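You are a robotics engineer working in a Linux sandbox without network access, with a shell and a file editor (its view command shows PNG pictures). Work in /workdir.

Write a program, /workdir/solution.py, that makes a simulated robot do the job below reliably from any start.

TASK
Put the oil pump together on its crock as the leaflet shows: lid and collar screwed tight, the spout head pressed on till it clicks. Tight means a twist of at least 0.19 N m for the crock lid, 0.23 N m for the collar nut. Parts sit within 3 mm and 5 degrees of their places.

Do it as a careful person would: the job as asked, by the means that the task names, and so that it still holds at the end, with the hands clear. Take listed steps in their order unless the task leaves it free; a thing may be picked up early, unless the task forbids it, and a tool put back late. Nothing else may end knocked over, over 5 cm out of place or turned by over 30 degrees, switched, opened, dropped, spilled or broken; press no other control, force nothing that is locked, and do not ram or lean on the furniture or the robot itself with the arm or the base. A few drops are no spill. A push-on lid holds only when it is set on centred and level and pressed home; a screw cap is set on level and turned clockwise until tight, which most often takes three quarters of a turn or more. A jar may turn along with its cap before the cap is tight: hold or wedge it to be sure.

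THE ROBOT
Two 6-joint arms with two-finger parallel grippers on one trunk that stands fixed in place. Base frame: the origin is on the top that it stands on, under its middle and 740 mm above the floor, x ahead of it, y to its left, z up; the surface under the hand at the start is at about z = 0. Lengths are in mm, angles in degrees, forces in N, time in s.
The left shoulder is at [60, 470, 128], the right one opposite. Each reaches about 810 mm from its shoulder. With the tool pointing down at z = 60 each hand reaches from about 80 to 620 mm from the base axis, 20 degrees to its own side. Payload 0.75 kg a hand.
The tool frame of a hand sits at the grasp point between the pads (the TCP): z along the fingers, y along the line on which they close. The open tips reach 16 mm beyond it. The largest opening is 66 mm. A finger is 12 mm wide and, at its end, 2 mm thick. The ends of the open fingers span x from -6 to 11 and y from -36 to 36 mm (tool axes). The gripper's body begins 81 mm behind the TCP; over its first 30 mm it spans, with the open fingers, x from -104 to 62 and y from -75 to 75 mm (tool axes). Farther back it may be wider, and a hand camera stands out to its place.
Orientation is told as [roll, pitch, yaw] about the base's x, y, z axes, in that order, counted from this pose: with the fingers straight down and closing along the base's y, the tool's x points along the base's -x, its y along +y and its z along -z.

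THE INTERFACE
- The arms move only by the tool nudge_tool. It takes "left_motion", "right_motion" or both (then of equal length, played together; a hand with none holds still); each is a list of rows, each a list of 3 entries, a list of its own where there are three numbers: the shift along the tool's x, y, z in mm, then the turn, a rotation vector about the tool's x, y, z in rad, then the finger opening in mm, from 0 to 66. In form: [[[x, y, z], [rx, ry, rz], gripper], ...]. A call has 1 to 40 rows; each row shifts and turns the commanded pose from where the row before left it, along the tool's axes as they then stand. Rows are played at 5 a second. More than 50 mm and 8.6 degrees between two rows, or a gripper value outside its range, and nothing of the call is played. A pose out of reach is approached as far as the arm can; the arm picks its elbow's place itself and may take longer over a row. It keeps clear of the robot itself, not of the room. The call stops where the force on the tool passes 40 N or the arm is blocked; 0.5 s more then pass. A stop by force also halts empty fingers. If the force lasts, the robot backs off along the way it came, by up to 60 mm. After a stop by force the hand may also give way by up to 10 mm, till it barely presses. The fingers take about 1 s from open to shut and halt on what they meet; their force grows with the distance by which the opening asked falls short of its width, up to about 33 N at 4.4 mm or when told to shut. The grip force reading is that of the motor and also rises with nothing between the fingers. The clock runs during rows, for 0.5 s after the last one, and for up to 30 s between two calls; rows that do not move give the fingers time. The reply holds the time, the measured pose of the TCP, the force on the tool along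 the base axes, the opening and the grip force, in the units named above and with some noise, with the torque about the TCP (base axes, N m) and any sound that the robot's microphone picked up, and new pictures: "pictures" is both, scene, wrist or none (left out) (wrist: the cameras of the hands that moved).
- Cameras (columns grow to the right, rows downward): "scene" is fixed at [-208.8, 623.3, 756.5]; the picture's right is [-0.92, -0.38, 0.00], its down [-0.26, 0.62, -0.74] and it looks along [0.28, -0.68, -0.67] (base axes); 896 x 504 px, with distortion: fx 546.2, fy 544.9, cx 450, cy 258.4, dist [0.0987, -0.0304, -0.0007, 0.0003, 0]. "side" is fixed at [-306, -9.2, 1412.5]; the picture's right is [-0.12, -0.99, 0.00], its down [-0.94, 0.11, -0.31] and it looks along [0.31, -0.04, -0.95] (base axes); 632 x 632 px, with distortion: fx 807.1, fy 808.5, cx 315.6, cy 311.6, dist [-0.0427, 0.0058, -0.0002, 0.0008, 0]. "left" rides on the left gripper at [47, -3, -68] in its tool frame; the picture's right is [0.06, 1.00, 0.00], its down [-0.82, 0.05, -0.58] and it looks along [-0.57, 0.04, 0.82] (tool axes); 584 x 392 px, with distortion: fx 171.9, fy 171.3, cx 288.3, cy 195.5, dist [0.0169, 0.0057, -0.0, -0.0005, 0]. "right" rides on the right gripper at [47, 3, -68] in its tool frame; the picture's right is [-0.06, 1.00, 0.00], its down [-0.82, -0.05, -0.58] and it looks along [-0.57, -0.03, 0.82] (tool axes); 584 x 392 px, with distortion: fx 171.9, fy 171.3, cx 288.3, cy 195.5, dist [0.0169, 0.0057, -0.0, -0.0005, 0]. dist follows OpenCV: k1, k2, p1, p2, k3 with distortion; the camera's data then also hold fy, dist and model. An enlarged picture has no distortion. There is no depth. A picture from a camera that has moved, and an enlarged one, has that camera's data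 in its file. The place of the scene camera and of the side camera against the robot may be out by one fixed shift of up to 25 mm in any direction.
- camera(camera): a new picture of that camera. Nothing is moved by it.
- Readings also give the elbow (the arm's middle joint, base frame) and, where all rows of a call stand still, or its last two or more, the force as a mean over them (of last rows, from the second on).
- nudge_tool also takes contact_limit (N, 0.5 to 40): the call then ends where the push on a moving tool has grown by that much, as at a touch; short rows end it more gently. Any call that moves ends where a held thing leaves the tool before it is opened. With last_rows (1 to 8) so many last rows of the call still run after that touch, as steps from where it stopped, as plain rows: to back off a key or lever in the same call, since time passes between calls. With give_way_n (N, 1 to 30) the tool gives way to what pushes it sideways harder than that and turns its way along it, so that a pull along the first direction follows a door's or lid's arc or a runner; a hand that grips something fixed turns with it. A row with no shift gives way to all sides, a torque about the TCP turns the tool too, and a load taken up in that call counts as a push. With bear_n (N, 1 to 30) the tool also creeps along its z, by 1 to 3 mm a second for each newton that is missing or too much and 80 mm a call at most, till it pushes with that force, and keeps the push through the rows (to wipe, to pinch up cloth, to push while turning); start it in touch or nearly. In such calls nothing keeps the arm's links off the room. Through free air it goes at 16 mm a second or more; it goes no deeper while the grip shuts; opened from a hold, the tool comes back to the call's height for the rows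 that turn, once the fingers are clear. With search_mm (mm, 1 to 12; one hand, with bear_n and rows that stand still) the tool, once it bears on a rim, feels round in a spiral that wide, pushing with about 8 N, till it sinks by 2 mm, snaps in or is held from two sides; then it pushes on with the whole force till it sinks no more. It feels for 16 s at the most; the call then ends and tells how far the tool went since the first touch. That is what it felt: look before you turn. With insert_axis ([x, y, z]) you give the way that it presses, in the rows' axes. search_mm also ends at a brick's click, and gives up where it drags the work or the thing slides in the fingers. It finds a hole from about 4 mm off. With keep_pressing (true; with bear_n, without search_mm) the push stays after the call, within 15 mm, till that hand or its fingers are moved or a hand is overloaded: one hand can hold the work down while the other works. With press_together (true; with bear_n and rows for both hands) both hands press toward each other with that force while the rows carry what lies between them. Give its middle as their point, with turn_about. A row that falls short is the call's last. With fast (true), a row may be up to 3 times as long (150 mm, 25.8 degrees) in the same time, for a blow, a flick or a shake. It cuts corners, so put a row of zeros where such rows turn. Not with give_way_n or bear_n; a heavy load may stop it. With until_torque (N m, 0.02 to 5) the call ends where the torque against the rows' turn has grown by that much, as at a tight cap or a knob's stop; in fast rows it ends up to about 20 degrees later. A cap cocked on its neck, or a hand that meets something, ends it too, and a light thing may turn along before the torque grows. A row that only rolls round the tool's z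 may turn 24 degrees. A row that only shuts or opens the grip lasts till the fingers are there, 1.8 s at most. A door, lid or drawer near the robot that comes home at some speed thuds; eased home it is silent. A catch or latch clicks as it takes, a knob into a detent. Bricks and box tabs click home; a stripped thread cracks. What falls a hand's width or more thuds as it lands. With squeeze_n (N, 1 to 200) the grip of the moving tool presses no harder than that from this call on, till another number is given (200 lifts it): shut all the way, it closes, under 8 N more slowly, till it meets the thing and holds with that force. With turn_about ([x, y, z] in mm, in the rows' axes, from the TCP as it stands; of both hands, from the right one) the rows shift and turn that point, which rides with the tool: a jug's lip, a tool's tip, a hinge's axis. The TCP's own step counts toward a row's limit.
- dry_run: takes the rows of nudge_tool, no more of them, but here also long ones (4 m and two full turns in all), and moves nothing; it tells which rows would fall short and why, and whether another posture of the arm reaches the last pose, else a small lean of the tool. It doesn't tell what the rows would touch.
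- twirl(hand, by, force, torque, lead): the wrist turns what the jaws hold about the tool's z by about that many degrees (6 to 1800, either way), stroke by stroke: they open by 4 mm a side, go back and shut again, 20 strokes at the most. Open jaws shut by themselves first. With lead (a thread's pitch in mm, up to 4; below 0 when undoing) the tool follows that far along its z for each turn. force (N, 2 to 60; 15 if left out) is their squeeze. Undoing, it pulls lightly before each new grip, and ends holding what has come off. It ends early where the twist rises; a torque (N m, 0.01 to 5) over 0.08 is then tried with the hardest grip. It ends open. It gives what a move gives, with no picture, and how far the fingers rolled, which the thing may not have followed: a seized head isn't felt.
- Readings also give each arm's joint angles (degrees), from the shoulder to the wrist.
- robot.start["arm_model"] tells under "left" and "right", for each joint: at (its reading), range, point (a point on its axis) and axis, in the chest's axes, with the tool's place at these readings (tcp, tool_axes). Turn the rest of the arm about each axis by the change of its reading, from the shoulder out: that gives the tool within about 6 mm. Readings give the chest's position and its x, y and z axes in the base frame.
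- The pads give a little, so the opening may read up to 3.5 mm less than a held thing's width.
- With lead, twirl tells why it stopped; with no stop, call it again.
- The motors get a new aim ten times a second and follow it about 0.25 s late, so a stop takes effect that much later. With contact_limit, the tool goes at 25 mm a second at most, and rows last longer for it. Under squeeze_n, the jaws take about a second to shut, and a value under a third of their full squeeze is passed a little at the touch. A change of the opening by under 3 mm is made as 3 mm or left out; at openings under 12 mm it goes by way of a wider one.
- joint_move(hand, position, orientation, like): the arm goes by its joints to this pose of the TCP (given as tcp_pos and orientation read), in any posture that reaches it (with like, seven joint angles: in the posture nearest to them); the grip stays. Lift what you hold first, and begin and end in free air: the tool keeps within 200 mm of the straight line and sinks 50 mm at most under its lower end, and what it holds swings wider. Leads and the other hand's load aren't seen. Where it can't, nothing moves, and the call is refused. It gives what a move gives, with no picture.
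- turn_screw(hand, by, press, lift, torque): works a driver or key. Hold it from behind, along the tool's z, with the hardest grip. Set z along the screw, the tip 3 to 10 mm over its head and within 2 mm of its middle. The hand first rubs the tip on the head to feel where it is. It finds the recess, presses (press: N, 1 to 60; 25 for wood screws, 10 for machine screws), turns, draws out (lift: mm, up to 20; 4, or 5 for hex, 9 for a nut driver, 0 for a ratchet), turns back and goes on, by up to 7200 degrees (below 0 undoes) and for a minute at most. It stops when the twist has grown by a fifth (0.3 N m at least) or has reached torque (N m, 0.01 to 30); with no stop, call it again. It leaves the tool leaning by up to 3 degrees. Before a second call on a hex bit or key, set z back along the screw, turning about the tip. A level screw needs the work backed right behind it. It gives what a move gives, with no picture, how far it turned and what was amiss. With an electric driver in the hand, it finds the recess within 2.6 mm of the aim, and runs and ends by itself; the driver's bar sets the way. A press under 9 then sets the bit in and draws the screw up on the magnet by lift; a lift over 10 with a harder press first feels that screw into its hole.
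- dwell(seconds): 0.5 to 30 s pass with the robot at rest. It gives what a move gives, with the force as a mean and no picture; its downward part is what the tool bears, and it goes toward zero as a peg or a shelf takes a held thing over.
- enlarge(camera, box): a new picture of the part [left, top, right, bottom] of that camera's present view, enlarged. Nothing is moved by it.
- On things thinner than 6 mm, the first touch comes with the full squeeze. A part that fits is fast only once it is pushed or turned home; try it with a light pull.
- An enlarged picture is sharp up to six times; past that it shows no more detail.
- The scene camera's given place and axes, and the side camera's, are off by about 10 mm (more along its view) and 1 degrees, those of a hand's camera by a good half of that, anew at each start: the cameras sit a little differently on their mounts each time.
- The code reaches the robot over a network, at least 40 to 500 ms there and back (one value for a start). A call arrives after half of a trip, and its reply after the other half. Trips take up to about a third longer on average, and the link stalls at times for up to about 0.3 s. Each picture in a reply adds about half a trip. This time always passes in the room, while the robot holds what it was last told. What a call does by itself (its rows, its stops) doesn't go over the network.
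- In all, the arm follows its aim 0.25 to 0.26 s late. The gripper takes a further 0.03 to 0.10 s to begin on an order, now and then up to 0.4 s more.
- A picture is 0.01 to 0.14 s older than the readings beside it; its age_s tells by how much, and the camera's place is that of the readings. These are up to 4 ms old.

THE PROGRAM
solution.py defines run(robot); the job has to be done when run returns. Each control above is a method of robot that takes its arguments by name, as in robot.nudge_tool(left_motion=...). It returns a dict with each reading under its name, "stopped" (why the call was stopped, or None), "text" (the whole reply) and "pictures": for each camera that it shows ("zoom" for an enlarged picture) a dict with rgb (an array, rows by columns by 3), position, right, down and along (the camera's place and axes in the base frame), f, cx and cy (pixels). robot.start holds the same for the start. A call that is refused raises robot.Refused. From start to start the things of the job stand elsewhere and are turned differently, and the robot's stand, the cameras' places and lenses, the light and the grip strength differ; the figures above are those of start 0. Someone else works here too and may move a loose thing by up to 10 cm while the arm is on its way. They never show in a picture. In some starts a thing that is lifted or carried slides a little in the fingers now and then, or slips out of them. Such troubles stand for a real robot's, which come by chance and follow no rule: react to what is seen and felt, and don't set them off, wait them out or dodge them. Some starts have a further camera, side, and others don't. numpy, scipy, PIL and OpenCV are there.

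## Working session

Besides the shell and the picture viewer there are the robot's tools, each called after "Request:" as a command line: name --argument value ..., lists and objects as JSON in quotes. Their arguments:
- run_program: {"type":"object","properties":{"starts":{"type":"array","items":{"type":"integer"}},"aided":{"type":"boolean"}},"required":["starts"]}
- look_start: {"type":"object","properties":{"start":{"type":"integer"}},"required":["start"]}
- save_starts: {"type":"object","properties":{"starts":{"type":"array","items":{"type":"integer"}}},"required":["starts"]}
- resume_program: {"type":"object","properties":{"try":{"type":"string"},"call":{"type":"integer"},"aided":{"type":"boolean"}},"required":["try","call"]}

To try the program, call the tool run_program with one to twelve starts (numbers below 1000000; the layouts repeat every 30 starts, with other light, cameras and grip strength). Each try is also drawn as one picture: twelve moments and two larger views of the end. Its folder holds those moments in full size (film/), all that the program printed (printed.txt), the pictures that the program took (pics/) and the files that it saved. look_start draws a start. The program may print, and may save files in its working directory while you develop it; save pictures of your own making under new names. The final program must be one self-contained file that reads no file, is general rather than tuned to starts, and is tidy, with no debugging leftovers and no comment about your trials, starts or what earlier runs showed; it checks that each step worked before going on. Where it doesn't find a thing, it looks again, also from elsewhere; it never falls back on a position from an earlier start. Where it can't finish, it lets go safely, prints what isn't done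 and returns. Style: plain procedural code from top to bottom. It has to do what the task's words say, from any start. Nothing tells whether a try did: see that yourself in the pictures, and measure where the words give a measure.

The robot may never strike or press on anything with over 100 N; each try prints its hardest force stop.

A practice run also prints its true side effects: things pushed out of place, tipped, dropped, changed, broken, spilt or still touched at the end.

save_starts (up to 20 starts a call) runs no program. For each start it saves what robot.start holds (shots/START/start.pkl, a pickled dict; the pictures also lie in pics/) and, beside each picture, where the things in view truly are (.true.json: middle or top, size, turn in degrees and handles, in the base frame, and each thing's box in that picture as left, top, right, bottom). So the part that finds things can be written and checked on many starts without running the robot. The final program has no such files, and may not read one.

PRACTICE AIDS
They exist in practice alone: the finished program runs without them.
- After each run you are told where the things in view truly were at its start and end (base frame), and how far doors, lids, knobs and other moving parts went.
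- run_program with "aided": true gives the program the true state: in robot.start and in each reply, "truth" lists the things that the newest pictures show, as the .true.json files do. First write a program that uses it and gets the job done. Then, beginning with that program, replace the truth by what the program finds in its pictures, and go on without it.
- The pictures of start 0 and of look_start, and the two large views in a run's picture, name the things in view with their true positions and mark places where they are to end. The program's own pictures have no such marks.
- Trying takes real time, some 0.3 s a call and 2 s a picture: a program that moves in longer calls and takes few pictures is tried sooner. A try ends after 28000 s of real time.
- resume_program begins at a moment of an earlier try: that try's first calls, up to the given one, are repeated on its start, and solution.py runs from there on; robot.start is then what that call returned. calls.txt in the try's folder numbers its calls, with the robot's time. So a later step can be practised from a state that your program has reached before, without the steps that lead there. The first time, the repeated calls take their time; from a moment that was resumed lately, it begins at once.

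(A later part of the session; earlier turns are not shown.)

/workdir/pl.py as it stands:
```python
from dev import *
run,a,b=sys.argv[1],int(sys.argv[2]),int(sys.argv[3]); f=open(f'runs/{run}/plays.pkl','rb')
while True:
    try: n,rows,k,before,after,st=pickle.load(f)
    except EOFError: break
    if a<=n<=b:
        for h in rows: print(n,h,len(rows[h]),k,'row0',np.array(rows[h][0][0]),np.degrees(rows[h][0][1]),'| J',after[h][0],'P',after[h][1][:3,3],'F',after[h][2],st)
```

Request:
run_program --starts '[150,151,152,153,155,157,158,160,161,163,166,168]' --aided true

```text
start 150: the program ran to its end; ended at 883 s after 509 calls; force stops 0; side effects: pump collar on the floor; picture: runs/040_start150/film.png
truly, at the start (base frame, mm): pump barrel middle [71.0, -350.0, 60.0], turned -38.0 degrees; valve ball middle [156.0, -165.0, 17.0], turned 26.0 degrees; pump spring middle [267.0, -188.0, 34.0], turned -82.0 degrees; piston rod middle [119.0, -278.0, 56.0], turned -95.0 degrees; crock lid middle [252.0, 157.0, 31.0], turned 111.0 degrees; collar nut middle [23.0, 155.0, 16.0], turned 78.0 degrees; spout head middle [50.0, 314.0, 25.0], turned -177.0 degrees; oil pump leaflet middle [434.0, -51.0, 133.0], turned -92.0 degrees; napkin middle [362.0, -571.0, 16.0], its own corners [[402.0, -603.0, 1.0], [350.0, -662.0, 16.0], [258.0, -541.0, 1.0], [460.0, -445.0, 1.0]], 34% lying open; stoneware crock middle [187.0, -20.0, 54.0], turned -90.0 degrees; blue drying board middle [167.0, 220.0, 4.0], turned -90.0 degrees; green drying board middle [171.0, -241.0, 15.0], turned -93.0 degrees
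truly, at the end (base frame, mm): pump barrel middle [191.0, -22.0, 88.0], turned -137.0 degrees; valve ball middle [191.0, -22.0, 40.0], turned -29.0 degrees; pump spring middle [192.0, -22.0, 78.0], turned -98.0 degrees; piston rod middle [191.0, -22.0, 152.0], turned -142.0 degrees; crock lid middle [192.0, -22.0, 117.0], turned 14.0 degrees; collar nut middle [521.0, -811.0, -714.0], turned 102.0 degrees; spout head middle [50.0, 314.0, 25.0], turned -177.0 degrees; green drying board middle [170.0, -244.0, 15.0], turned -92.0 degrees; blue drying board middle [167.0, 220.0, 4.0], turned -90.0 degrees; stoneware crock middle [192.0, -22.0, 54.0], turned -95.0 degrees; napkin middle [362.0, -571.0, 16.0], its own corners [[402.0, -603.0, 1.0], [350.0, -662.0, 16.0], [258.0, -541.0, 1.0], [460.0, -445.0, 1.0]], 34% lying open; oil pump leaflet middle [434.0, -51.0, 133.0], turned -92.0 degrees
-- ball dropped [160.0, -164.0, 17.0] tilt 25 call 250
-- rod dropped [-12.0, -246.0, 9.0] tilt 94 call 387
-- collar dropped [521.0, -811.0, -714.0] tilt 90 call 481
Mishap: there is no room to grasp the collar.
Mishap: there is no room to grasp the collar.
Mishap: there is no room to grasp the collar.
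Mishap: there is no room to grasp the collar.
Mishap: there is no room to grasp the collar.
Mishap: there is no room to grasp the collar.
FAILED collar

start 151: the program ran to its end; ended at 1012 s after 674 calls; force stops 0; side effects: none; picture: runs/040_start151/film.png
truly, at the start (base frame, mm): pump barrel middle [170.0, -296.0, 68.0], turned -62.0 degrees; valve ball middle [283.0, -202.0, 17.0], turned 152.0 degrees; pump spring middle [157.0, -171.0, 34.0], turned 83.0 degrees; piston rod middle [117.0, -290.0, 56.0], turned -90.0 degrees; crock lid middle [227.0, 220.0, 31.0], turned -90.0 degrees; collar nut middle [131.0, 85.0, 11.0], turned -100.0 degrees; spout head middle [6.0, 307.0, 17.0], turned -67.0 degrees; oil pump leaflet middle [435.0, -29.0, 133.0], turned -97.0 degrees; stoneware crock middle [187.0, -20.0, 54.0], turned -90.0 degrees; blue drying board middle [167.0, 220.0, 4.0], turned -90.0 degrees; green drying board middle [167.0, -250.0, 15.0], turned -90.0 degrees
truly, at the end (base frame, mm): pump barrel middle [188.0, -21.0, 88.0], turned -130.0 degrees; valve ball middle [188.0, -21.0, 40.0], turned 51.0 degrees; pump spring middle [188.0, -21.0, 78.0], turned 89.0 degrees; piston rod middle [123.0, -275.0, 57.0], turned -97.0 degrees; crock lid middle [189.0, -21.0, 117.0], turned -44.0 degrees; collar nut middle [131.0, 85.0, 11.0], turned -100.0 degrees; spout head middle [6.0, 307.0, 17.0], turned -67.0 degrees; green drying board middle [167.0, -250.0, 15.0], turned -90.0 degrees; blue drying board middle [167.0, 220.0, 4.0], turned -90.0 degrees; stoneware crock middle [189.0, -21.0, 54.0], turned -92.0 degrees; napkin middle [362.0, -571.0, 16.0], its own corners [[402.0, -603.0, 1.0], [350.0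, -662.0, 16.0], [258.0, -541.0, 1.0], [460.0, -445.0, 1.0]], 34% lying open; oil pump leaflet middle [435.0, -29.0, 133.0], turned -97.0 degrees
-- ball dropped [282.0, -204.0, 17.0] tilt 9 call 248
-- rod dropped [123.0, -275.0, 57.0] tilt 23 call 387
Mishap: the rod is no longer where it was.
Mishap: the rod is no longer where it was.
Mishap: the rod is no longer where it was.
Mishap: the rod is no longer where it was.
Mishap: the rod is no longer where it was.
Mishap: the rod is no longer where it was.
FAILED rod

start 152: the program ran to its end; ended at 1302 s after 756 calls; force stops 0; side effects: none; picture: runs/040_start152/film.png
truly, at the start (base frame, mm): pump barrel middle [65.0, -248.0, 68.0], turned 0.0 degrees; valve ball middle [181.0, -193.0, 17.0], turned 105.0 degrees; pump spring middle [232.0, -205.0, 34.0], turned -90.0 degrees; piston rod middle [117.0, -290.0, 56.0], turned -90.0 degrees; crock lid middle [223.0, 122.0, 31.0], turned -26.0 degrees; collar nut middle [23.0, 164.0, 16.0], turned -150.0 degrees; spout head middle [249.0, 287.0, 25.0], turned 139.0 degrees; oil pump leaflet middle [436.0, -15.0, 133.0], turned -88.0 degrees; stoneware crock middle [187.0, -20.0, 54.0], turned -90.0 degrees; green drying board middle [167.0, -250.0, 15.0], turned -90.0 degrees; blue drying board middle [167.0, 220.0, 4.0], turned -90.0 degrees
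truly, at the end (base frame, mm): pump barrel middle [189.0, -23.0, 88.0], turned 76.0 degrees; valve ball middle [189.0, -23.0, 40.0], turned -52.0 degrees; pump spring middle [189.0, -23.0, 78.0], turned -98.0 degrees; piston rod middle [189.0, -23.0, 152.0], turned 172.0 degrees; crock lid middle [189.0, -22.0, 117.0], turned -133.0 degrees; collar nut middle [189.0, -22.0, 142.0], turned 139.0 degrees; spout head middle [159.0, -23.0, 202.0], turned -90.0 degrees; green drying board middle [166.0, -251.0, 15.0], turned -90.0 degrees; blue drying board middle [167.0, 220.0, 4.0], turned -90.0 degrees; napkin middle [362.0, -571.0, 16.0], its own corners [[402.0, -603.0, 1.0], [350.0, -662.0, 16.0], [258.0, -541.0, 1.0], [460.0, -445.0, 1.0]], 34% lying open; stoneware crock middle [189.0, -22.0, 54.0], turned -93.0 degrees; oil pump leaflet middle [436.0, -15.0, 133.0], turned -88.0 degrees
-- ball dropped [181.0, -195.0, 17.0] tilt 16 call 253
-- rod dropped [24.0, -318.0, 14.0] tilt 100 call 383
-- collar dropped [-37.0, 186.0, 11.0] tilt 0 call 469
-- spout dropped [302.0, 257.0, 25.0] tilt 180 call 649
DONE

start 153: the program ran to its end; ended at 1510 s after 1040 calls; force stops 0; side effects: pump head on the floor; pump lid was dropped, not set down; pump collar was dropped, not set down; picture: runs/040_start153/film.png
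truly, at the start (base frame, mm): pump barrel middle [49.0, -223.0, 68.0], turned 72.0 degrees; valve ball middle [117.0, -205.0, 17.0], turned -90.0 degrees; pump spring middle [266.0, -180.0, 34.0], turned 40.0 degrees; piston rod middle [117.0, -290.0, 56.0], turned -90.0 degrees; crock lid middle [225.0, 186.0, 31.0], turned -170.0 degrees; collar nut middle [104.0, 88.0, 11.0], turned -90.0 degrees; spout head middle [4.0, 277.0, 17.0], turned -120.0 degrees; oil pump leaflet middle [439.0, 56.0, 133.0], turned -98.0 degrees; stoneware crock middle [187.0, -20.0, 54.0], turned -90.0 degrees; blue drying board middle [167.0, 220.0, 4.0], turned -90.0 degrees; green drying board middle [167.0, -250.0, 15.0], turned -90.0 degrees
truly, at the end (base frame, mm): pump barrel middle [187.0, -21.0, 88.0], turned -43.0 degrees; valve ball middle [187.0, -21.0, 40.0], turned 114.0 degrees; pump spring middle [187.0, -20.0, 78.0], turned 44.0 degrees; piston rod middle [188.0, -21.0, 152.0], turned 121.0 degrees; crock lid middle [188.0, -21.0, 117.0], turned 92.0 degrees; collar nut middle [188.0, -21.0, 142.0], turned -30.0 degrees; spout head middle [-1283.0, 15.0, -723.0], turned 141.0 degrees; green drying board middle [167.0, -250.0, 15.0], turned -90.0 degrees; blue drying board middle [167.0, 220.0, 4.0], turned -90.0 degrees; stoneware crock middle [188.0, -21.0, 54.0], turned -91.0 degrees; napkin middle [362.0, -571.0, 16.0], its own corners [[403.0, -603.0, 1.0], [351.0, -662.0, 16.0], [258.0, -541.0, 1.0], [460.0, -445.0, 1.0]], 34% lying open; oil pump leaflet middle [439.0, 56.0, 133.0], turned -98.0 degrees
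Mishap: the lid is no longer where it was.
-- lid dropped [138.0, 204.0, 31.0] tilt 0 call 77
-- rod dropped [176.0, -206.0, 17.0] tilt 94 call 393
-- collar dropped [98.0, 85.0, 11.0] tilt 0 call 483
-- spout dropped [-1283.0, 15.0, -723.0] tilt 180 call 647
Mishap: the spout is nowhere to be seen.
Mishap: the spout is nowhere to be seen.
Mishap: the spout is nowhere to be seen.
Mishap: the spout is nowhere to be seen.
Mishap: the spout is nowhere to be seen.
Mishap: the spout is nowhere to be seen.
FAILED spout

start 155: the program ran to its end; ended at 1134 s after 771 calls; force stops 0; side effects: pump piston on the floor; picture: runs/040_start155/film.png
truly, at the start (base frame, mm): pump barrel middle [27.0, -328.0, 68.0], turned 167.0 degrees; valve ball middle [15.0, -154.0, 9.0], turned 102.0 degrees; pump spring middle [237.0, -151.0, 26.0], turned 72.0 degrees; piston rod middle [79.0, -298.0, 56.0], turned -92.0 degrees; crock lid middle [177.0, 220.0, 31.0], turned -90.0 degrees; collar nut middle [218.0, 107.0, 17.0], turned 53.0 degrees; spout head middle [6.0, 273.0, 25.0], turned -113.0 degrees; oil pump leaflet middle [378.0, 11.0, 133.0], turned -90.0 degrees; stoneware crock middle [137.0, -20.0, 54.0], turned -90.0 degrees; green drying board middle [130.0, -260.0, 15.0], turned -92.0 degrees; blue drying board middle [117.0, 220.0, 4.0], turned -90.0 degrees
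truly, at the end (base frame, mm): pump barrel middle [138.0, -21.0, 88.0], turned -126.0 degrees; valve ball middle [138.0, -21.0, 40.0], turned 82.0 degrees; pump spring middle [137.0, -21.0, 78.0], turned 82.0 degrees; piston rod middle [-267.0, -167.0, -731.0], turned -101.0 degrees; crock lid middle [137.0, -20.0, 117.0], turned -57.0 degrees; collar nut middle [218.0, 107.0, 17.0], turned 53.0 degrees; spout head middle [6.0, 273.0, 25.0], turned -113.0 degrees; green drying board middle [130.0, -260.0, 15.0], turned -92.0 degrees; blue drying board middle [117.0, 220.0, 4.0], turned -90.0 degrees; napkin middle [312.0, -571.0, 16.0], its own corners [[352.0, -603.0, 1.0], [300.0, -662.0, 16.0], [208.0, -541.0, 1.0], [410.0, -445.0, 1.0]], 34% lying open; stoneware crock middle [137.0, -20.0, 54.0], turned -90.0 degrees; oil pump leaflet middle [378.0, 11.0, 133.0], turned -90.0 degrees
-- lid dropped [184.0, 236.0, 31.0] tilt 0 call 64
-- rod dropped [-267.0, -167.0, -731.0] tilt 94 call 378
Mishap: the rod is nowhere to be seen.
Mishap: the rod is nowhere to be seen.
Mishap: the rod is nowhere to be seen.
Mishap: the rod is nowhere to be seen.
Mishap: the rod is nowhere to be seen.
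Mishap: the rod is nowhere to be seen.
FAILED rod

start 157: the program ran to its end; ended at 1870 s after 1053 calls; force stops 0; side effects: pump collar was dropped, not set down; pump lid was dropped, not set down; picture: runs/040_start157/film.png
truly, at the start (base frame, mm): pump barrel middle [16.0, -235.0, 60.0], turned -55.0 degrees; valve ball middle [274.0, -203.0, 17.0], turned 100.0 degrees; pump spring middle [115.0, -166.0, 34.0], turned 117.0 degrees; piston rod middle [117.0, -290.0, 56.0], turned -90.0 degrees; crock lid middle [227.0, 220.0, 31.0], turned -90.0 degrees; collar nut middle [266.0, 129.0, 19.0], turned 86.0 degrees; spout head middle [98.0, 245.0, 25.0], turned 25.0 degrees; oil pump leaflet middle [439.0, -57.0, 133.0], turned -98.0 degrees; stoneware crock middle [187.0, -20.0, 54.0], turned -90.0 degrees; blue drying board middle [167.0, 220.0, 4.0], turned -90.0 degrees; green drying board middle [167.0, -250.0, 15.0], turned -90.0 degrees
truly, at the end (base frame, mm): pump barrel middle [188.0, -21.0, 88.0], turned -172.0 degrees; valve ball middle [188.0, -21.0, 40.0], turned 36.0 degrees; pump spring middle [187.0, -22.0, 78.0], turned 104.0 degrees; piston rod middle [188.0, -21.0, 152.0], turned 45.0 degrees; crock lid middle [188.0, -21.0, 117.0], turned -4.0 degrees; collar nut middle [188.0, -21.0, 142.0], turned -103.0 degrees; spout head middle [158.0, -21.0, 202.0], turned -90.0 degrees; green drying board middle [168.0, -254.0, 15.0], turned -89.0 degrees; blue drying board middle [167.0, 220.0, 4.0], turned -90.0 degrees; stoneware crock middle [188.0, -21.0, 54.0], turned -90.0 degrees; oil pump leaflet middle [440.0, -57.0, 133.0], turned -98.0 degrees; napkin middle [362.0, -571.0, 16.0], its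 own corners [[402.0, -603.0, 1.0], [350.0, -662.0, 16.0], [258.0, -541.0, 1.0], [460.0, -445.0, 1.0]], 34% lying open
-- lid dropped [236.0, 216.0, 31.0] tilt 0 call 67
-- rod dropped [42.0, -335.0, 14.0] tilt 100 call 382
Mishap: the right hand did not get where it was sent (None).
Mishap: the right hand did not get where it was sent (None).
Mishap: the crock is not where it was.
Mishap: the right hand did not get where it was sent (None).
Mishap: the right hand does not come to rest where it should.
-- collar dropped [341.0, 131.0, 11.0] tilt 180 call 787
-- spout dropped [92.0, 248.0, 25.0] tilt 0 call 999
DONE

start 158: the program ran to its end; ended at 666 s after 434 calls; force stops 0; side effects: pump spring on the floor; picture: runs/040_start158/film.png
truly, at the start (base frame, mm): pump barrel middle [41.0, -262.0, 68.0], turned -77.0 degrees; valve ball middle [295.0, -167.0, 9.0], turned 56.0 degrees; pump spring middle [63.0, -170.0, 34.0], turned 14.0 degrees; piston rod middle [102.0, -279.0, 56.0], turned -76.0 degrees; crock lid middle [71.0, 154.0, 31.0], turned 17.0 degrees; collar nut middle [218.0, 97.0, 11.0], turned 64.0 degrees; spout head middle [108.0, 321.0, 25.0], turned -126.0 degrees; oil pump leaflet middle [423.0, -46.0, 133.0], turned -90.0 degrees; stoneware crock middle [187.0, -20.0, 54.0], turned -90.0 degrees; green drying board middle [141.0, -228.0, 15.0], turned -76.0 degrees; blue drying board middle [121.0, 217.0, 4.0], turned -81.0 degrees
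truly, at the end (base frame, mm): pump barrel middle [187.0, -20.0, 88.0], turned 164.0 degrees; valve ball middle [187.0, -20.0, 40.0], turned -75.0 degrees; pump spring middle [-841.0, -292.0, -728.0], turned 100.0 degrees; piston rod middle [102.0, -279.0, 56.0], turned -76.0 degrees; crock lid middle [187.0, -21.0, 117.0], turned -29.0 degrees; collar nut middle [218.0, 97.0, 11.0], turned 64.0 degrees; spout head middle [108.0, 321.0, 25.0], turned -126.0 degrees; green drying board middle [141.0, -228.0, 15.0], turned -76.0 degrees; blue drying board middle [121.0, 217.0, 4.0], turned -81.0 degrees; napkin middle [362.0, -571.0, 16.0], its own corners [[402.0, -603.0, 1.0], [350.0, -662.0, 16.0], [258.0, -541.0, 1.0], [460.0, -445.0, 1.0]], 34% lying open; stoneware crock middle [187.0, -21.0, 54.0], turned -91.0 degrees; oil pump leaflet middle [423.0, -46.0, 133.0], turned -90.0 degrees
-- spring dropped [-841.0, -292.0, -728.0] tilt 90 call 348
Mishap: the right hand did not get where it was sent (None).
Mishap: the right hand did not get where it was sent (None).
Mishap: the right hand did not get where it was sent (None).
Mishap: the right hand did not get where it was sent (None).
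Mishap: the right hand did not get where it was sent (None).
Mishap: the right hand did not get where it was sent (None).
FAILED spring

start 160: the program ran to its end; ended at 1237 s after 821 calls; force stops 0; side effects: none; picture: runs/040_start160/film.png
truly, at the start (base frame, mm): pump barrel middle [72.0, -252.0, 68.0], turned 87.0 degrees; valve ball middle [64.0, -151.0, 9.0], turned -53.0 degrees; pump spring middle [134.0, -184.0, 34.0], turned 83.0 degrees; piston rod middle [116.0, -304.0, 56.0], turned -90.0 degrees; crock lid middle [227.0, 219.0, 31.0], turned -93.0 degrees; collar nut middle [127.0, 114.0, 17.0], turned -99.0 degrees; spout head middle [76.0, 257.0, 25.0], turned -59.0 degrees; oil pump leaflet middle [439.0, 36.0, 133.0], turned -86.0 degrees; stoneware crock middle [187.0, -20.0, 54.0], turned -90.0 degrees; blue drying board middle [167.0, 222.0, 4.0], turned -93.0 degrees; green drying board middle [166.0, -264.0, 15.0], turned -90.0 degrees
truly, at the end (base frame, mm): pump barrel middle [189.0, -23.0, 88.0], turned 154.0 degrees; valve ball middle [189.0, -23.0, 40.0], turned -98.0 degrees; pump spring middle [189.0, -22.0, 78.0], turned 78.0 degrees; piston rod middle [189.0, -22.0, 152.0], turned 121.0 degrees; crock lid middle [189.0, -22.0, 117.0], turned -42.0 degrees; collar nut middle [189.0, -22.0, 142.0], turned 69.0 degrees; spout head middle [159.0, -22.0, 201.0], turned -90.0 degrees; green drying board middle [167.0, -262.0, 15.0], turned -90.0 degrees; blue drying board middle [167.0, 222.0, 4.0], turned -93.0 degrees; stoneware crock middle [189.0, -22.0, 54.0], turned -92.0 degrees; napkin middle [362.0, -571.0, 16.0], its own corners [[402.0, -603.0, 1.0], [350.0, -662.0, 16.0],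 [258.0, -541.0, 1.0], [460.0, -445.0, 1.0]], 34% lying open; oil pump leaflet middle [439.0, 36.0, 133.0], turned -86.0 degrees
-- lid dropped [208.0, 239.0, 31.0] tilt 0 call 64
-- rod dropped [128.0, -251.0, 17.0] tilt 94 call 375
-- collar dropped [140.0, 54.0, 11.0] tilt 180 call 460
Mishap: the collar slipped out of the fingers.
Mishap: the spout is no longer where it was.
-- spout dropped [72.0, 215.0, 25.0] tilt 180 call 715
DONE

start 161: the program ran to its end; ended at 1320 s after 847 calls; force stops 0; side effects: pump collar was dropped, not set down; pump lid was dropped, not set down; picture: runs/040_start161/film.png
truly, at the start (base frame, mm): pump barrel middle [192.0, -258.0, 68.0], turned -168.0 degrees; valve ball middle [266.0, -203.0, 17.0], turned 84.0 degrees; pump spring middle [141.0, -202.0, 34.0], turned -82.0 degrees; piston rod middle [103.0, -294.0, 56.0], turned -89.0 degrees; crock lid middle [236.0, 153.0, 31.0], turned -20.0 degrees; collar nut middle [58.0, 136.0, 19.0], turned 64.0 degrees; spout head middle [181.0, 288.0, 25.0], turned -155.0 degrees; oil pump leaflet middle [435.0, 68.0, 133.0], turned -88.0 degrees; stoneware crock middle [187.0, -20.0, 54.0], turned -90.0 degrees; blue drying board middle [168.0, 215.0, 4.0], turned -86.0 degrees; green drying board middle [152.0, -253.0, 15.0], turned -89.0 degrees
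truly, at the end (base frame, mm): pump barrel middle [192.0, -22.0, 88.0], turned -53.0 degrees; valve ball middle [192.0, -22.0, 40.0], turned 142.0 degrees; pump spring middle [192.0, -21.0, 78.0], turned -92.0 degrees; piston rod middle [192.0, -22.0, 152.0], turned -84.0 degrees; crock lid middle [192.0, -22.0, 117.0], turned -83.0 degrees; collar nut middle [192.0, -22.0, 142.0], turned 134.0 degrees; spout head middle [162.0, -22.0, 202.0], turned -91.0 degrees; green drying board middle [156.0, -252.0, 15.0], turned -88.0 degrees; blue drying board middle [170.0, 215.0, 4.0], turned -86.0 degrees; oil pump leaflet middle [436.0, 68.0, 133.0], turned -88.0 degrees; stoneware crock middle [192.0, -22.0, 54.0], turned -96.0 degrees; napkin middle [362.0, -571.0, 16.0], its own corners [[403.0, -603.0, 1.0], [351.0, -662.0, 16.0], [258.0, -541.0, 1.0], [460.0, -445.0, 1.0]], 34% lying open
-- lid dropped [237.0, 142.0, 31.0] tilt 0 call 64
-- rod dropped [235.0, -354.0, 14.0] tilt 100 call 402
Mishap: something is in the way of the fingers at the rod.
-- collar dropped [12.0, 182.0, 11.0] tilt 180 call 508
-- spout dropped [321.0, 178.0, 15.0] tilt 75 call 745
DONE

start 163: the program ran to its end; ended at 1240 s after 768 calls; force stops 0; side effects: none; picture: runs/040_start163/film.png
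truly, at the start (base frame, mm): pump barrel middle [15.0, -246.0, 60.0], turned 82.0 degrees; valve ball middle [98.0, -168.0, 17.0], turned -136.0 degrees; pump spring middle [249.0, -182.0, 34.0], turned -36.0 degrees; piston rod middle [117.0, -290.0, 56.0], turned -90.0 degrees; crock lid middle [227.0, 220.0, 31.0], turned -90.0 degrees; collar nut middle [268.0, 108.0, 17.0], turned -64.0 degrees; spout head middle [127.0, 320.0, 25.0], turned -93.0 degrees; oil pump leaflet middle [422.0, 4.0, 133.0], turned -88.0 degrees; stoneware crock middle [187.0, -20.0, 54.0], turned -90.0 degrees; blue drying board middle [167.0, 220.0, 4.0], turned -90.0 degrees; green drying board middle [167.0, -250.0, 15.0], turned -90.0 degrees
truly, at the end (base frame, mm): pump barrel middle [190.0, -24.0, 88.0], turned -45.0 degrees; valve ball middle [190.0, -24.0, 40.0], turned -163.0 degrees; pump spring middle [190.0, -24.0, 78.0], turned -22.0 degrees; piston rod middle [189.0, -23.0, 152.0], turned -68.0 degrees; crock lid middle [189.0, -23.0, 117.0], turned -47.0 degrees; collar nut middle [189.0, -23.0, 142.0], turned -102.0 degrees; spout head middle [160.0, -22.0, 202.0], turned -92.0 degrees; green drying board middle [167.0, -251.0, 15.0], turned -90.0 degrees; blue drying board middle [167.0, 220.0, 4.0], turned -90.0 degrees; stoneware crock middle [189.0, -23.0, 54.0], turned -93.0 degrees; napkin middle [362.0, -571.0, 16.0], its own corners [[403.0, -603.0, 1.0], [351.0, -662.0, 16.0], [258.0, -541.0, 1.0], [460.0, -445.0, 1.0]], 34% lying open; oil pump leaflet middle [422.0, 4.0, 133.0], turned -88.0 degrees
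Mishap: the lid is no longer where it was.
-- lid dropped [136.0, 170.0, 31.0] tilt 0 call 77
-- rod dropped [128.0, -251.0, 22.0] tilt 100 call 418
-- collar dropped [264.0, 115.0, 18.0] tilt 17 call 509
-- spout dropped [291.0, 552.0, 15.0] tilt 78 call 671
DONE

start 166: the program ran to its end; ended at 1207 s after 771 calls; force stops 0; side effects: pump collar on the floor; picture: runs/040_start166/film.png
truly, at the start (base frame, mm): pump barrel middle [29.0, -265.0, 60.0], turned -122.0 degrees; valve ball middle [83.0, -194.0, 17.0], turned -30.0 degrees; pump spring middle [232.0, -205.0, 34.0], turned -90.0 degrees; piston rod middle [117.0, -290.0, 56.0], turned -90.0 degrees; crock lid middle [224.0, 181.0, 31.0], turned -147.0 degrees; collar nut middle [28.0, 219.0, 17.0], turned -100.0 degrees; spout head middle [245.0, 348.0, 18.0], turned 144.0 degrees; oil pump leaflet middle [430.0, 46.0, 133.0], turned -86.0 degrees; stoneware crock middle [187.0, -20.0, 54.0], turned -90.0 degrees; blue drying board middle [167.0, 220.0, 4.0], turned -90.0 degrees; green drying board middle [167.0, -250.0, 15.0], turned -90.0 degrees
truly, at the end (base frame, mm): pump barrel middle [189.0, -21.0, 88.0], turned 124.0 degrees; valve ball middle [189.0, -21.0, 40.0], turned -120.0 degrees; pump spring middle [189.0, -22.0, 78.0], turned -27.0 degrees; piston rod middle [190.0, -21.0, 152.0], turned -29.0 degrees; crock lid middle [188.0, -21.0, 117.0], turned -79.0 degrees; collar nut middle [634.0, 184.0, -714.0], turned -165.0 degrees; spout head middle [246.0, 348.0, 18.0], turned 144.0 degrees; green drying board middle [166.0, -252.0, 15.0], turned -90.0 degrees; blue drying board middle [167.0, 220.0, 4.0], turned -90.0 degrees; stoneware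 crock middle [188.0, -21.0, 54.0], turned -92.0 degrees; oil pump leaflet middle [430.0, 46.0, 133.0], turned -86.0 degrees; napkin middle [362.0, -571.0, 16.0], its own corners [[402.0, -603.0, 1.0], [350.0, -662.0, 16.0], [258.0, -541.0, 1.0], [460.0, -445.0, 1.0]], 34% lying open
-- spring dropped [149.0, -232.0, 20.0] tilt 90 call 296
-- rod dropped [83.0, -159.0, 14.0] tilt 100 call 386
Mishap: the crock is not where it was.
-- collar dropped [635.0, 184.0, -714.0] tilt 90 call 534
Mishap: the collar is no longer where it was.
Mishap: the collar is nowhere to be seen.
Mishap: the collar is no longer where it was.
Mishap: the collar is nowhere to be seen.
Mishap: the collar is nowhere to be seen.
Mishap: the collar is no longer where it was.
FAILED collar

start 168: the program ran to its end; ended at 1135 s after 749 calls; force stops 0; side effects: none; picture: runs/040_start168/film.png
truly, at the start (base frame, mm): pump barrel middle [83.0, -306.0, 68.0], turned -156.0 degrees; valve ball middle [46.0, -153.0, 9.0], turned -114.0 degrees; pump spring middle [183.0, -203.0, 34.0], turned 114.0 degrees; piston rod middle [134.0, -297.0, 56.0], turned -87.0 degrees; crock lid middle [227.0, 220.0, 31.0], turned -90.0 degrees; collar nut middle [39.0, 167.0, 19.0], turned -107.0 degrees; spout head middle [231.0, 314.0, 25.0], turned -85.0 degrees; oil pump leaflet middle [441.0, -30.0, 133.0], turned -90.0 degrees; blue drying board middle [167.0, 220.0, 4.0], turned -90.0 degrees; stoneware crock middle [187.0, -20.0, 54.0], turned -90.0 degrees; green drying board middle [181.0, -254.0, 15.0], turned -87.0 degrees
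truly, at the end (base frame, mm): pump barrel middle [191.0, -24.0, 88.0], turned -77.0 degrees; valve ball middle [191.0, -24.0, 40.0], turned -140.0 degrees; pump spring middle [191.0, -24.0, 78.0], turned 113.0 degrees; piston rod middle [192.0, -24.0, 152.0], turned 6.0 degrees; crock lid middle [192.0, -24.0, 117.0], turned -180.0 degrees; collar nut middle [192.0, -24.0, 142.0], turned -150.0 degrees; spout head middle [162.0, -25.0, 201.0], turned -88.0 degrees; green drying board middle [181.0, -255.0, 15.0], turned -86.0 degrees; blue drying board middle [167.0, 220.0, 4.0], turned -90.0 degrees; stoneware crock middle [192.0, -24.0, 54.0], turned -96.0 degrees; napkin middle [362.0, -571.0, 16.0], its own corners [[402.0, -603.0, 1.0], [350.0, -662.0, 16.0], [257.0, -541.0, 1.0], [460.0, -445.0, 1.0]], 34% lying open; oil pump leaflet middle [441.0, -30.0, 133.0], turned -90.0 degrees
-- lid dropped [253.0, 238.0, 31.0] tilt 0 call 64
-- rod dropped [283.0, -454.0, 9.0] tilt 94 call 390
-- collar dropped [223.0, 82.0, 11.0] tilt 0 call 473
-- spout dropped [214.0, 355.0, 17.0] tilt 180 call 640
DONE
```

```bash
cd /workdir; grep -n "!!\|EXC\|^.*plan \|=====" runs/040_start157/trace.txt | sed -n '/===== rod/,/===== collar/p' | cut -c1-260; echo; grep "!!\|EXC" runs/040_start158/trace.txt | cut -c1-260 | head; echo; grep "!!\|EXC" runs/040_start160/trace.txt runs/040_start166/trace.txt | cut -c1-230 | head
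```

```text
289:[382] ===== rod
318:[402] plan rod right price 69.1 straight depth 13 lean 108 tilt 20 27 24 [ 96.4  -8.1 145.3  -2.1  59.5  60.6] 3.5s
319:[403] plan rod left NONE
350:[422]   EXC Mishap('the right hand did not get where it was sent (None)')
361:[447] ===== rod
386:[458] plan rod right price 66.3 straight depth 13 lean 108 tilt 12 27 36 [ 91.6 -15.  149.8   1.6  53.5  49.9] 2.7s
387:[459] plan rod left NONE
418:[478]   EXC Mishap('the right hand did not get where it was sent (None)')
439:[503] ===== rod
464:[515] plan rod right price 65.8 straight depth 13 lean 96 tilt 19 27 24 [107.4 -11.1 147.9 -11.4  56.7  74.6] 3.5s
465:[516] plan rod left NONE
509:[537]   EXC Mishap('the crock is not where it was')
530:[564] ===== rod
556:[583] plan rod right price 74.1 straight depth 13 lean 108 tilt 9 27 36 [ 83.3 -19.7 153.6   9.5  47.8  36.2] 3.9s
557:[584] plan rod left NONE
588:[603]   EXC Mishap('the right hand did not get where it was sent (None)')
609:[626] ===== rod
634:[640] plan rod right price 65.7 straight depth 13 lean 108 tilt 20 44 36 [ 99.   -7.7 146.1   0.5  58.   61.9] 3.1s
635:[641] plan rod left NONE
667:[662]   EXC Mishap('the right hand does not come to rest where it should')
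678:[686] ===== rod
703:[701] plan rod right price 67.8 straight depth 13 lean 108 tilt 29 60 24 [105.6  -0.8 142.6  -0.1  63.5  71.1] 3.0s
704:[702] plan rod left NONE
793:[763] plan collar left price 8.4 straight depth 8 lean 0 tilt 2 13 66.0 [ 59.5  17.9 106.5  -4.   55.7  -2.3] 1.6s
814:[787] ===== collar

[142]    !! stopped in row 22 (left hand): the torque grew by the amount asked; the commanded pose is now the measured one stopped in row 22 (left hand): the torque grew by the amount asked; the commanded pose is now the measured one
[166]    !! None right hand out of reach, approached as far as the arm can: row 6 (row 6: the arm would meet the robot's body; short by 7.0 mm and 1.0 degrees)
[344]    !! None heard: thud, thud, thud, thud
[357]    !! None right hand out of reach, approached as far as the arm can: row 6 (row 6: the arm would meet the robot's body; short by 11.0 mm and 1.0 degrees)
[360]    !! None right hand out of reach, approached as far as the arm can: row 2 (row 2: the arm would meet the robot's body; short by 31.0 mm and 5.0 degrees)
[360]   EXC Mishap('the right hand did not get where it was sent (None)')
[362]    !! None right hand out of reach, approached as far as the arm can: row 1 (row 1: the arm would meet the robot's body; short by 3.0 mm and 0.0 degrees)
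[363]    !! None right hand out of reach, approached as far as the arm can: row 1 (row 1: the arm would meet the robot's body; short by 7.0 mm and 0.0 degrees)
[364]    !! None right hand out of reach, approached as far as the arm can: row 1 (row 1: the arm would meet the robot's body; short by 11.0 mm and 0.0 degrees)
[373]    !! None right hand out of reach, approached as far as the arm can: row 6 (row 6: the arm would meet the robot's body; short by 9.0 mm and 1.0 degrees)

runs/040_start160/trace.txt:[60]    !! None heard: thud
runs/040_start160/trace.txt:[167]    !! stopped in row 21 (left hand): the torque grew by the amount asked; the commanded pose is now the measured one stopped in row 21 (left hand): the torque grew by the amount asked; the command
runs/040_start160/trace.txt:[283]    !! None heard: thud
runs/040_start160/trace.txt:[373]    !! None heard: thud
runs/040_start160/trace.txt:[456]    !! None heard: thud
runs/040_start160/trace.txt:[494]    !! stopped in row 5 (left hand): the held thing left the tool; the commanded pose is now the measured one stopped in row 5 (left hand): the held thing left the tool; the commanded pose is now t
runs/040_start160/trace.txt:[494]   EXC Mishap('the collar slipped out of the fingers')
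runs/040_start160/trace.txt:[664]    !! stopped in row 24 (left hand): the torque grew by the amount asked; the commanded pose is now the measured one stopped in row 24 (left hand): the torque grew by the amount asked; the command
runs/040_start160/trace.txt:[815]    !! None heard: snap
runs/040_start166/trace.txt:[140]    !! stopped in row 22 (left hand): the torque grew by the amount asked; the commanded pose is now the measured one stopped in row 22 (left hand): the torque grew by the amount asked; the command
```

```bash
cd /workdir; python pl.py 040_start157 420 424 | cut -c1-200; python pl.py 040_start157 477 479 | cut -c1-200;  python pl.py 040_start157 654 662 | cut -c1-200; sed -n 490,509p runs/040_start157/trace.txt | cut -c1-200; echo; python pl.py 040_start158 165 167 | cut -c1-200;  python pl.py 040_start158 349 374 | cut -c1-200; grep -h "robot's body\|meet" runs/03[5-7]_*/trace.txt runs/040*/trace.txt | wc -l;  grep -c "meet" runs/03[5-7]_*/trace.txt runs/040*/trace.txt | grep -v ":0"
```

```text
420 right 2 {} row0 [ 0.8 -1.1 -5.3] [-0.1  0.   0.3] | J [ 95.6 -10.8 144.   -1.2  64.1  59.4] P [  48.1 -308.5   38. ] F [ 0.7 -0.7 -8.4] None
421 right 2 {} row0 [ 0.8 -1.5 -6.9] [-0.1  0.   0.2] | J [ 95.6 -11.9 143.   -1.   66.2  59.4] P [  47.2 -307.7   45.8] F [-1.2 -1.5 -8.8] None
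422 right 34 {} row0 [  3.1  -5.8 -22.3] [ 0.  -0.  -0.1] | J [  97.    22.3  118.  -120.2   86.3  -40.9] P [177.   -6.6 206.5] F [-5.3 -9.3 25.6] None
423 right 2 {} row0 [13.2  1.7  3.7] [-0.3  0.5  0.8] | J [  96.8   22.2  118.  -120.5   85.8  -41. ] P [177.2  -5.3 205.9] F [-6.3 -3.8 10.1] None
424 right 2 {} row0 [12.2  2.2  2.6] [-0.5  0.5  0.1] | J [  96.7   21.9  118.1 -120.2   85.1  -40.7] P [178.5  -5.4 205.5] F [-5.2  6.7 -3.2] None
477 right 2 {} row0 [ 0.2 -0.2 -6.6] [ 0.3  0.  -0.3] | J [ 91.9 -18.8 147.6   1.5  59.3  50.5] P [  50.2 -305.2   45.4] F [ 0.4 -0.1 -8.2] None
478 right 34 {} row0 [  2.3  -2.  -23.5] [-0.  0. -0.] | J [  96.9   22.2  118.  -120.6   85.7  -40.9] P [176.6  -4.6 206.1] F [-7.5 -9.8 25.8] None
479 right 2 {} row0 [13.5  1.7  3.8] [-0.3  0.6  0.8] | J [  96.7   21.9  118.  -120.6   84.8  -40.9] P [177.5  -3.7 205.7] F [-5.7 -5.6 11.1] None
654 right 2 {} row0 [ 0.8 -1.4  2.7] [ 0.3 -0.2  0.1] | J [ 99.1  -8.2 146.3   0.8  58.1  62.3] P [  32.5 -311.8   18.4] F [-0.7  3.7  5.4] None
655 right 3 {'squeeze_n': 25} row0 [0. 0. 0.] [0. 0. 0.] | J [ 99.2  -8.2 146.4   0.7  58.1  62.3] P [  32.4 -312.2   18.2] F [ 0.4 -0.3  5.4] None
656 right 2 {} row0 [-0.1  0.5 -9.8] [-0.8 -0.4 -0. ] | J [ 99.3  -9.2 146.3   0.7  59.8  62.6] P [  32.7 -315.4   22.7] F [ 1.4 -0.4 -9. ] None
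657 right 2 {} row0 [-0.6  0.8 -8. ] [-0.5 -0.2 -0.3] | J [ 99.4 -10.5 145.5   0.7  61.4  62.7] P [  32.  -313.2   29.9] F [ 0.1 -1.  -9.2] None
658 right 2 {} row0 [-0.1 -0.8 -6.2] [-0.1  0.  -0.1] | J [ 99.4 -11.3 144.7   0.7  63.   62.6] P [  31.7 -311.5   36.1] F [-0.2 -0.5 -8.3] None
659 right 2 {} row0 [ 0.6 -2.1 -5.5] [ 0.   0.1 -0.1] | J [ 98.9 -12.6 144.4   0.7  64.4  61.6] P [  32.8 -311.7   41.9] F [-1.1  0.1 -8.6] None
660 right 33 {} row0 [  3.3  -5.5 -23.5] [-0.  0. -0.] | J [  97.8   25.2  111.1 -111.5   89.5  -47.4] P [184.3  -6.1 206.7] F [-3.5 -2.2  8.5] None
661 right 2 {} row0 [-12.9   2.   -2.1] [ 0.4 -0.2 -0.4] | J [  97.9   25.3  111.8 -113.1   90.2  -46.6] P [181.   -6.  207.8] F [-5.   2.8 21.7] None
662 right 2 {} row0 [23.2 -0.8  2.7] [-0.3  1.4  1.2] | J [  97.9   25.2  111.9 -113.2   89.9  -46.6] P [181.3  -5.5 207.7] F [-3.4  5.4 -1.2] None
[520]   settle 2 [ -3.3   1.4 -21.3] -> [-0.  -0.1  0.  -1.3 -1.  -3.2]
[526]   glide True 67->37 now 36.8 lag [-0.2  0.8 -0.2  0.5 -0.3  0.3] lat 1.0 Fz [4, 4, 6, 5, 5, 5]
[529]   glide True 37->29 now 29.7 lag [-0.6  0.2  0.6] lat 1.1 Fz [5, 4, 8]
[529]   settle 0 [ 0.2  0.4 -0.6] -> [-0.1 -0.1  0.1  0.2  0.4 -0.6]
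[530]   grip 0 -> 10.6 22.8
[534]   glide True 29->53 now 53.0 lag [ 0.4  0.9 -0.1 -0.1] lat 2.1 Fz [-8, -8, -7, -7]
[536]   settle 1 [ 1.3  0.4 16.1] -> [ 0.   0.1 -0.4  0.4  0.3  1.5]
[537]   fit rod [ 0.   0.5 -0.3 -2.6 -0.   3. ] 0.59 at [169.   -3.6 164.5]
[537]   fit rod [ 0.   0.6 -0.3 -1.6  0.   1.8] 0.60 at [169.7  -4.5 165.4]
[537]   (fit) rod [ 0.5  4.3  0.1 -2.5 -0.3  0.5] 0.51
[537]   (fit) rod [ 0.1 -4.4  0.7  8.6 -0.2 -7.7] 0.43
[537]   (fit) rod [-0.5  3.9  0.   3.   0.3 -3.9] 0.43
[537]   (fit) rod [ 0.1 10.2 -0.3 -3.5 -0.1  3.9] 0.48
[537]   (fit) rod [ 0.  -4.3  1.1  5.6 -0.1 -5.9] 0.37
[537]   fit rod [ 0.  -9.1 -0.3 -2.7 -0.   3.1] 0.60 at [168.8  -3.4 164.4]
[537]   fit rod [ 0.1 -6.4 -0.3  4.2 -0.1 -2. ] 0.62 at [167.3  -1.6 171.4]
[537]   (fit) rod [-0.4 -8.6 -1.1 -0.8  0.4  4.9] 0.50
[537]   (fit) rod [-0.6 -2.7 -1.3  0.5  0.4  3. ] 0.42
[537]   fit crock+lid+barrel [-0.   0.   0.  -1.3 -1.4 -0.3] 0.45 at [185.8 -26.   30.4]
[537]   EXC Mishap('the crock is not where it was')

166 right 8 {} row0 [-0.  0.  0.] [-0. -0. -0.] | J [94.3 24.1 59.8 -3.8 95.4  1.9] P [ 37.2   7.1 210. ] F [  1.5 -16.   -7. ] None
349 right 9 {} row0 [ 0. -0.  0.] [-0.  0. -0.] | J [ 93.6 -22.7 100.9  -4.3 100.3   2.2] P [  59.6 -231.5  290. ] F [ 0.5 -5.6 -6.7] None
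351 right 12 {} row0 [-0.  0.  0.] [-0. -0. -0.] | J [ 93.4 -14.8  94.9  -3.5  99.6 -67.8] P [  55.8 -192.3  285.3] F [ 0.1 -7.2 -5.4] None
353 right 21 {} row0 [-0. -0.  0.] [ 0. -0. -0.] | J [ 93.  -14.5  94.6  -3.5  99.1  71.7] P [  57.  -188.9  285.4] F [ 0.4 -3.7 -2.8] None
355 right 16 {} row0 [-0.  0.  0.] [-0. -0. -0.] | J [122.6 -21.6 116.2  -4.1  84.6   2.2] P [ -60.8 -254.6  205.5] F [-4.2  8.   5.5] None
357 right 8 {} row0 [-0.  -0.  -0.3] [0. 0. 0.] | J [111.9   0.9  93.6  -3.8  84.8   1.6] P [ -64.5 -125.6  204. ] F [  2.9 -10.   -5. ] None
360 right 11 {} row0 [-0.  -0.  -0.2] [0. 0. 0.] | J [111.9   1.   93.5  -3.8  84.8   1.6] P [ -64.6 -125.3  204.3] F [ 2.6 -7.4 -4.4] None
361 right 3 {'squeeze_n': 200} row0 [0. 0. 0.] [0. 0. 0.] | J [111.9   1.   93.4  -3.8  84.9   1.6] P [ -64.6 -125.2  204.4] F [ 2.6 -7.6 -4.5] None
362 right 5 {} row0 [-0.3 -0.6 -8.7] [0.  0.  0.1] | J [111.9   1.   92.7  -3.8  85.7   1.6] P [ -64.3 -125.2  208.4] F [ 3.8 -8.4 -5.5] None
363 right 5 {} row0 [-0.3 -0.5 -7.7] [ 0.  -0.   0.1] | J [111.9   1.   92.4  -3.8  85.9   1.6] P [ -64.5 -124.8  209.8] F [ 4.4 -7.7 -6.1] None
364 right 4 {} row0 [-0.2 -0.6 -9.8] [0.  0.  0.1] | J [111.9   1.   92.4  -3.8  85.9   1.6] P [ -64.6 -124.7  209.9] F [ 2.6 -6.7 -3.8] None
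365 right 9 {} row0 [-0.  0.  0.] [ 0.  0. -0.] | J [ 93.6 -21.7 100.9  -3.3  99.7   2.5] P [  56.1 -226.9  285.2] F [-1.2  8.4  4. ] None
367 right 12 {} row0 [-0.  0.  0.] [-0. -0. -0.] | J [ 92.8 -15.2  95.5  -3.4  99.7 -68.3] P [  58.4 -195.3  284.5] F [ 0.7 -7.9 -5.1] None
369 right 21 {} row0 [-0. -0.  0.] [ 0. -0. -0.] | J [ 93.1 -14.8  95.3  -3.6  98.6  71.5] P [  57.3 -189.6  283.6] F [ 0.6 -6.7 -5.7] None
371 right 16 {} row0 [-0.  0.  0.] [-0. -0. -0.] | J [122.9 -21.1 115.6  -4.1  84.9   2.3] P [ -63.  -253.5  206.5] F [-3.8  7.1  4.9] None
373 right 8 {} row0 [-0.  0.  0.] [ 0.  0. -0.] | J [111.6   0.8  93.4  -3.5  84.9   0.9] P [ -63.6 -125.2  205.6] F [ 4.2 -9.9 -5.4] None
24
runs/040_start158/trace.txt:24
```

```bash
cd /workdir && ls src && wc -l src/*.py && ls runs | tail -5
```

```text
a_geo.py
b_view.py
c_shapes.py
d_calib.py
d_find.py
e_move.py
f_look.py
g_plan.py
h_job.py
i_stack.py
j_build.py
  158 src/a_geo.py
  301 src/b_view.py
  123 src/c_shapes.py
   77 src/d_calib.py
  161 src/d_find.py
  204 src/e_move.py
  133 src/f_look.py
  178 src/g_plan.py
  118 src/h_job.py
  128 src/i_stack.py
  248 src/j_build.py
 1829 total
040_start160
040_start161
040_start163
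040_start166
040_start168
```

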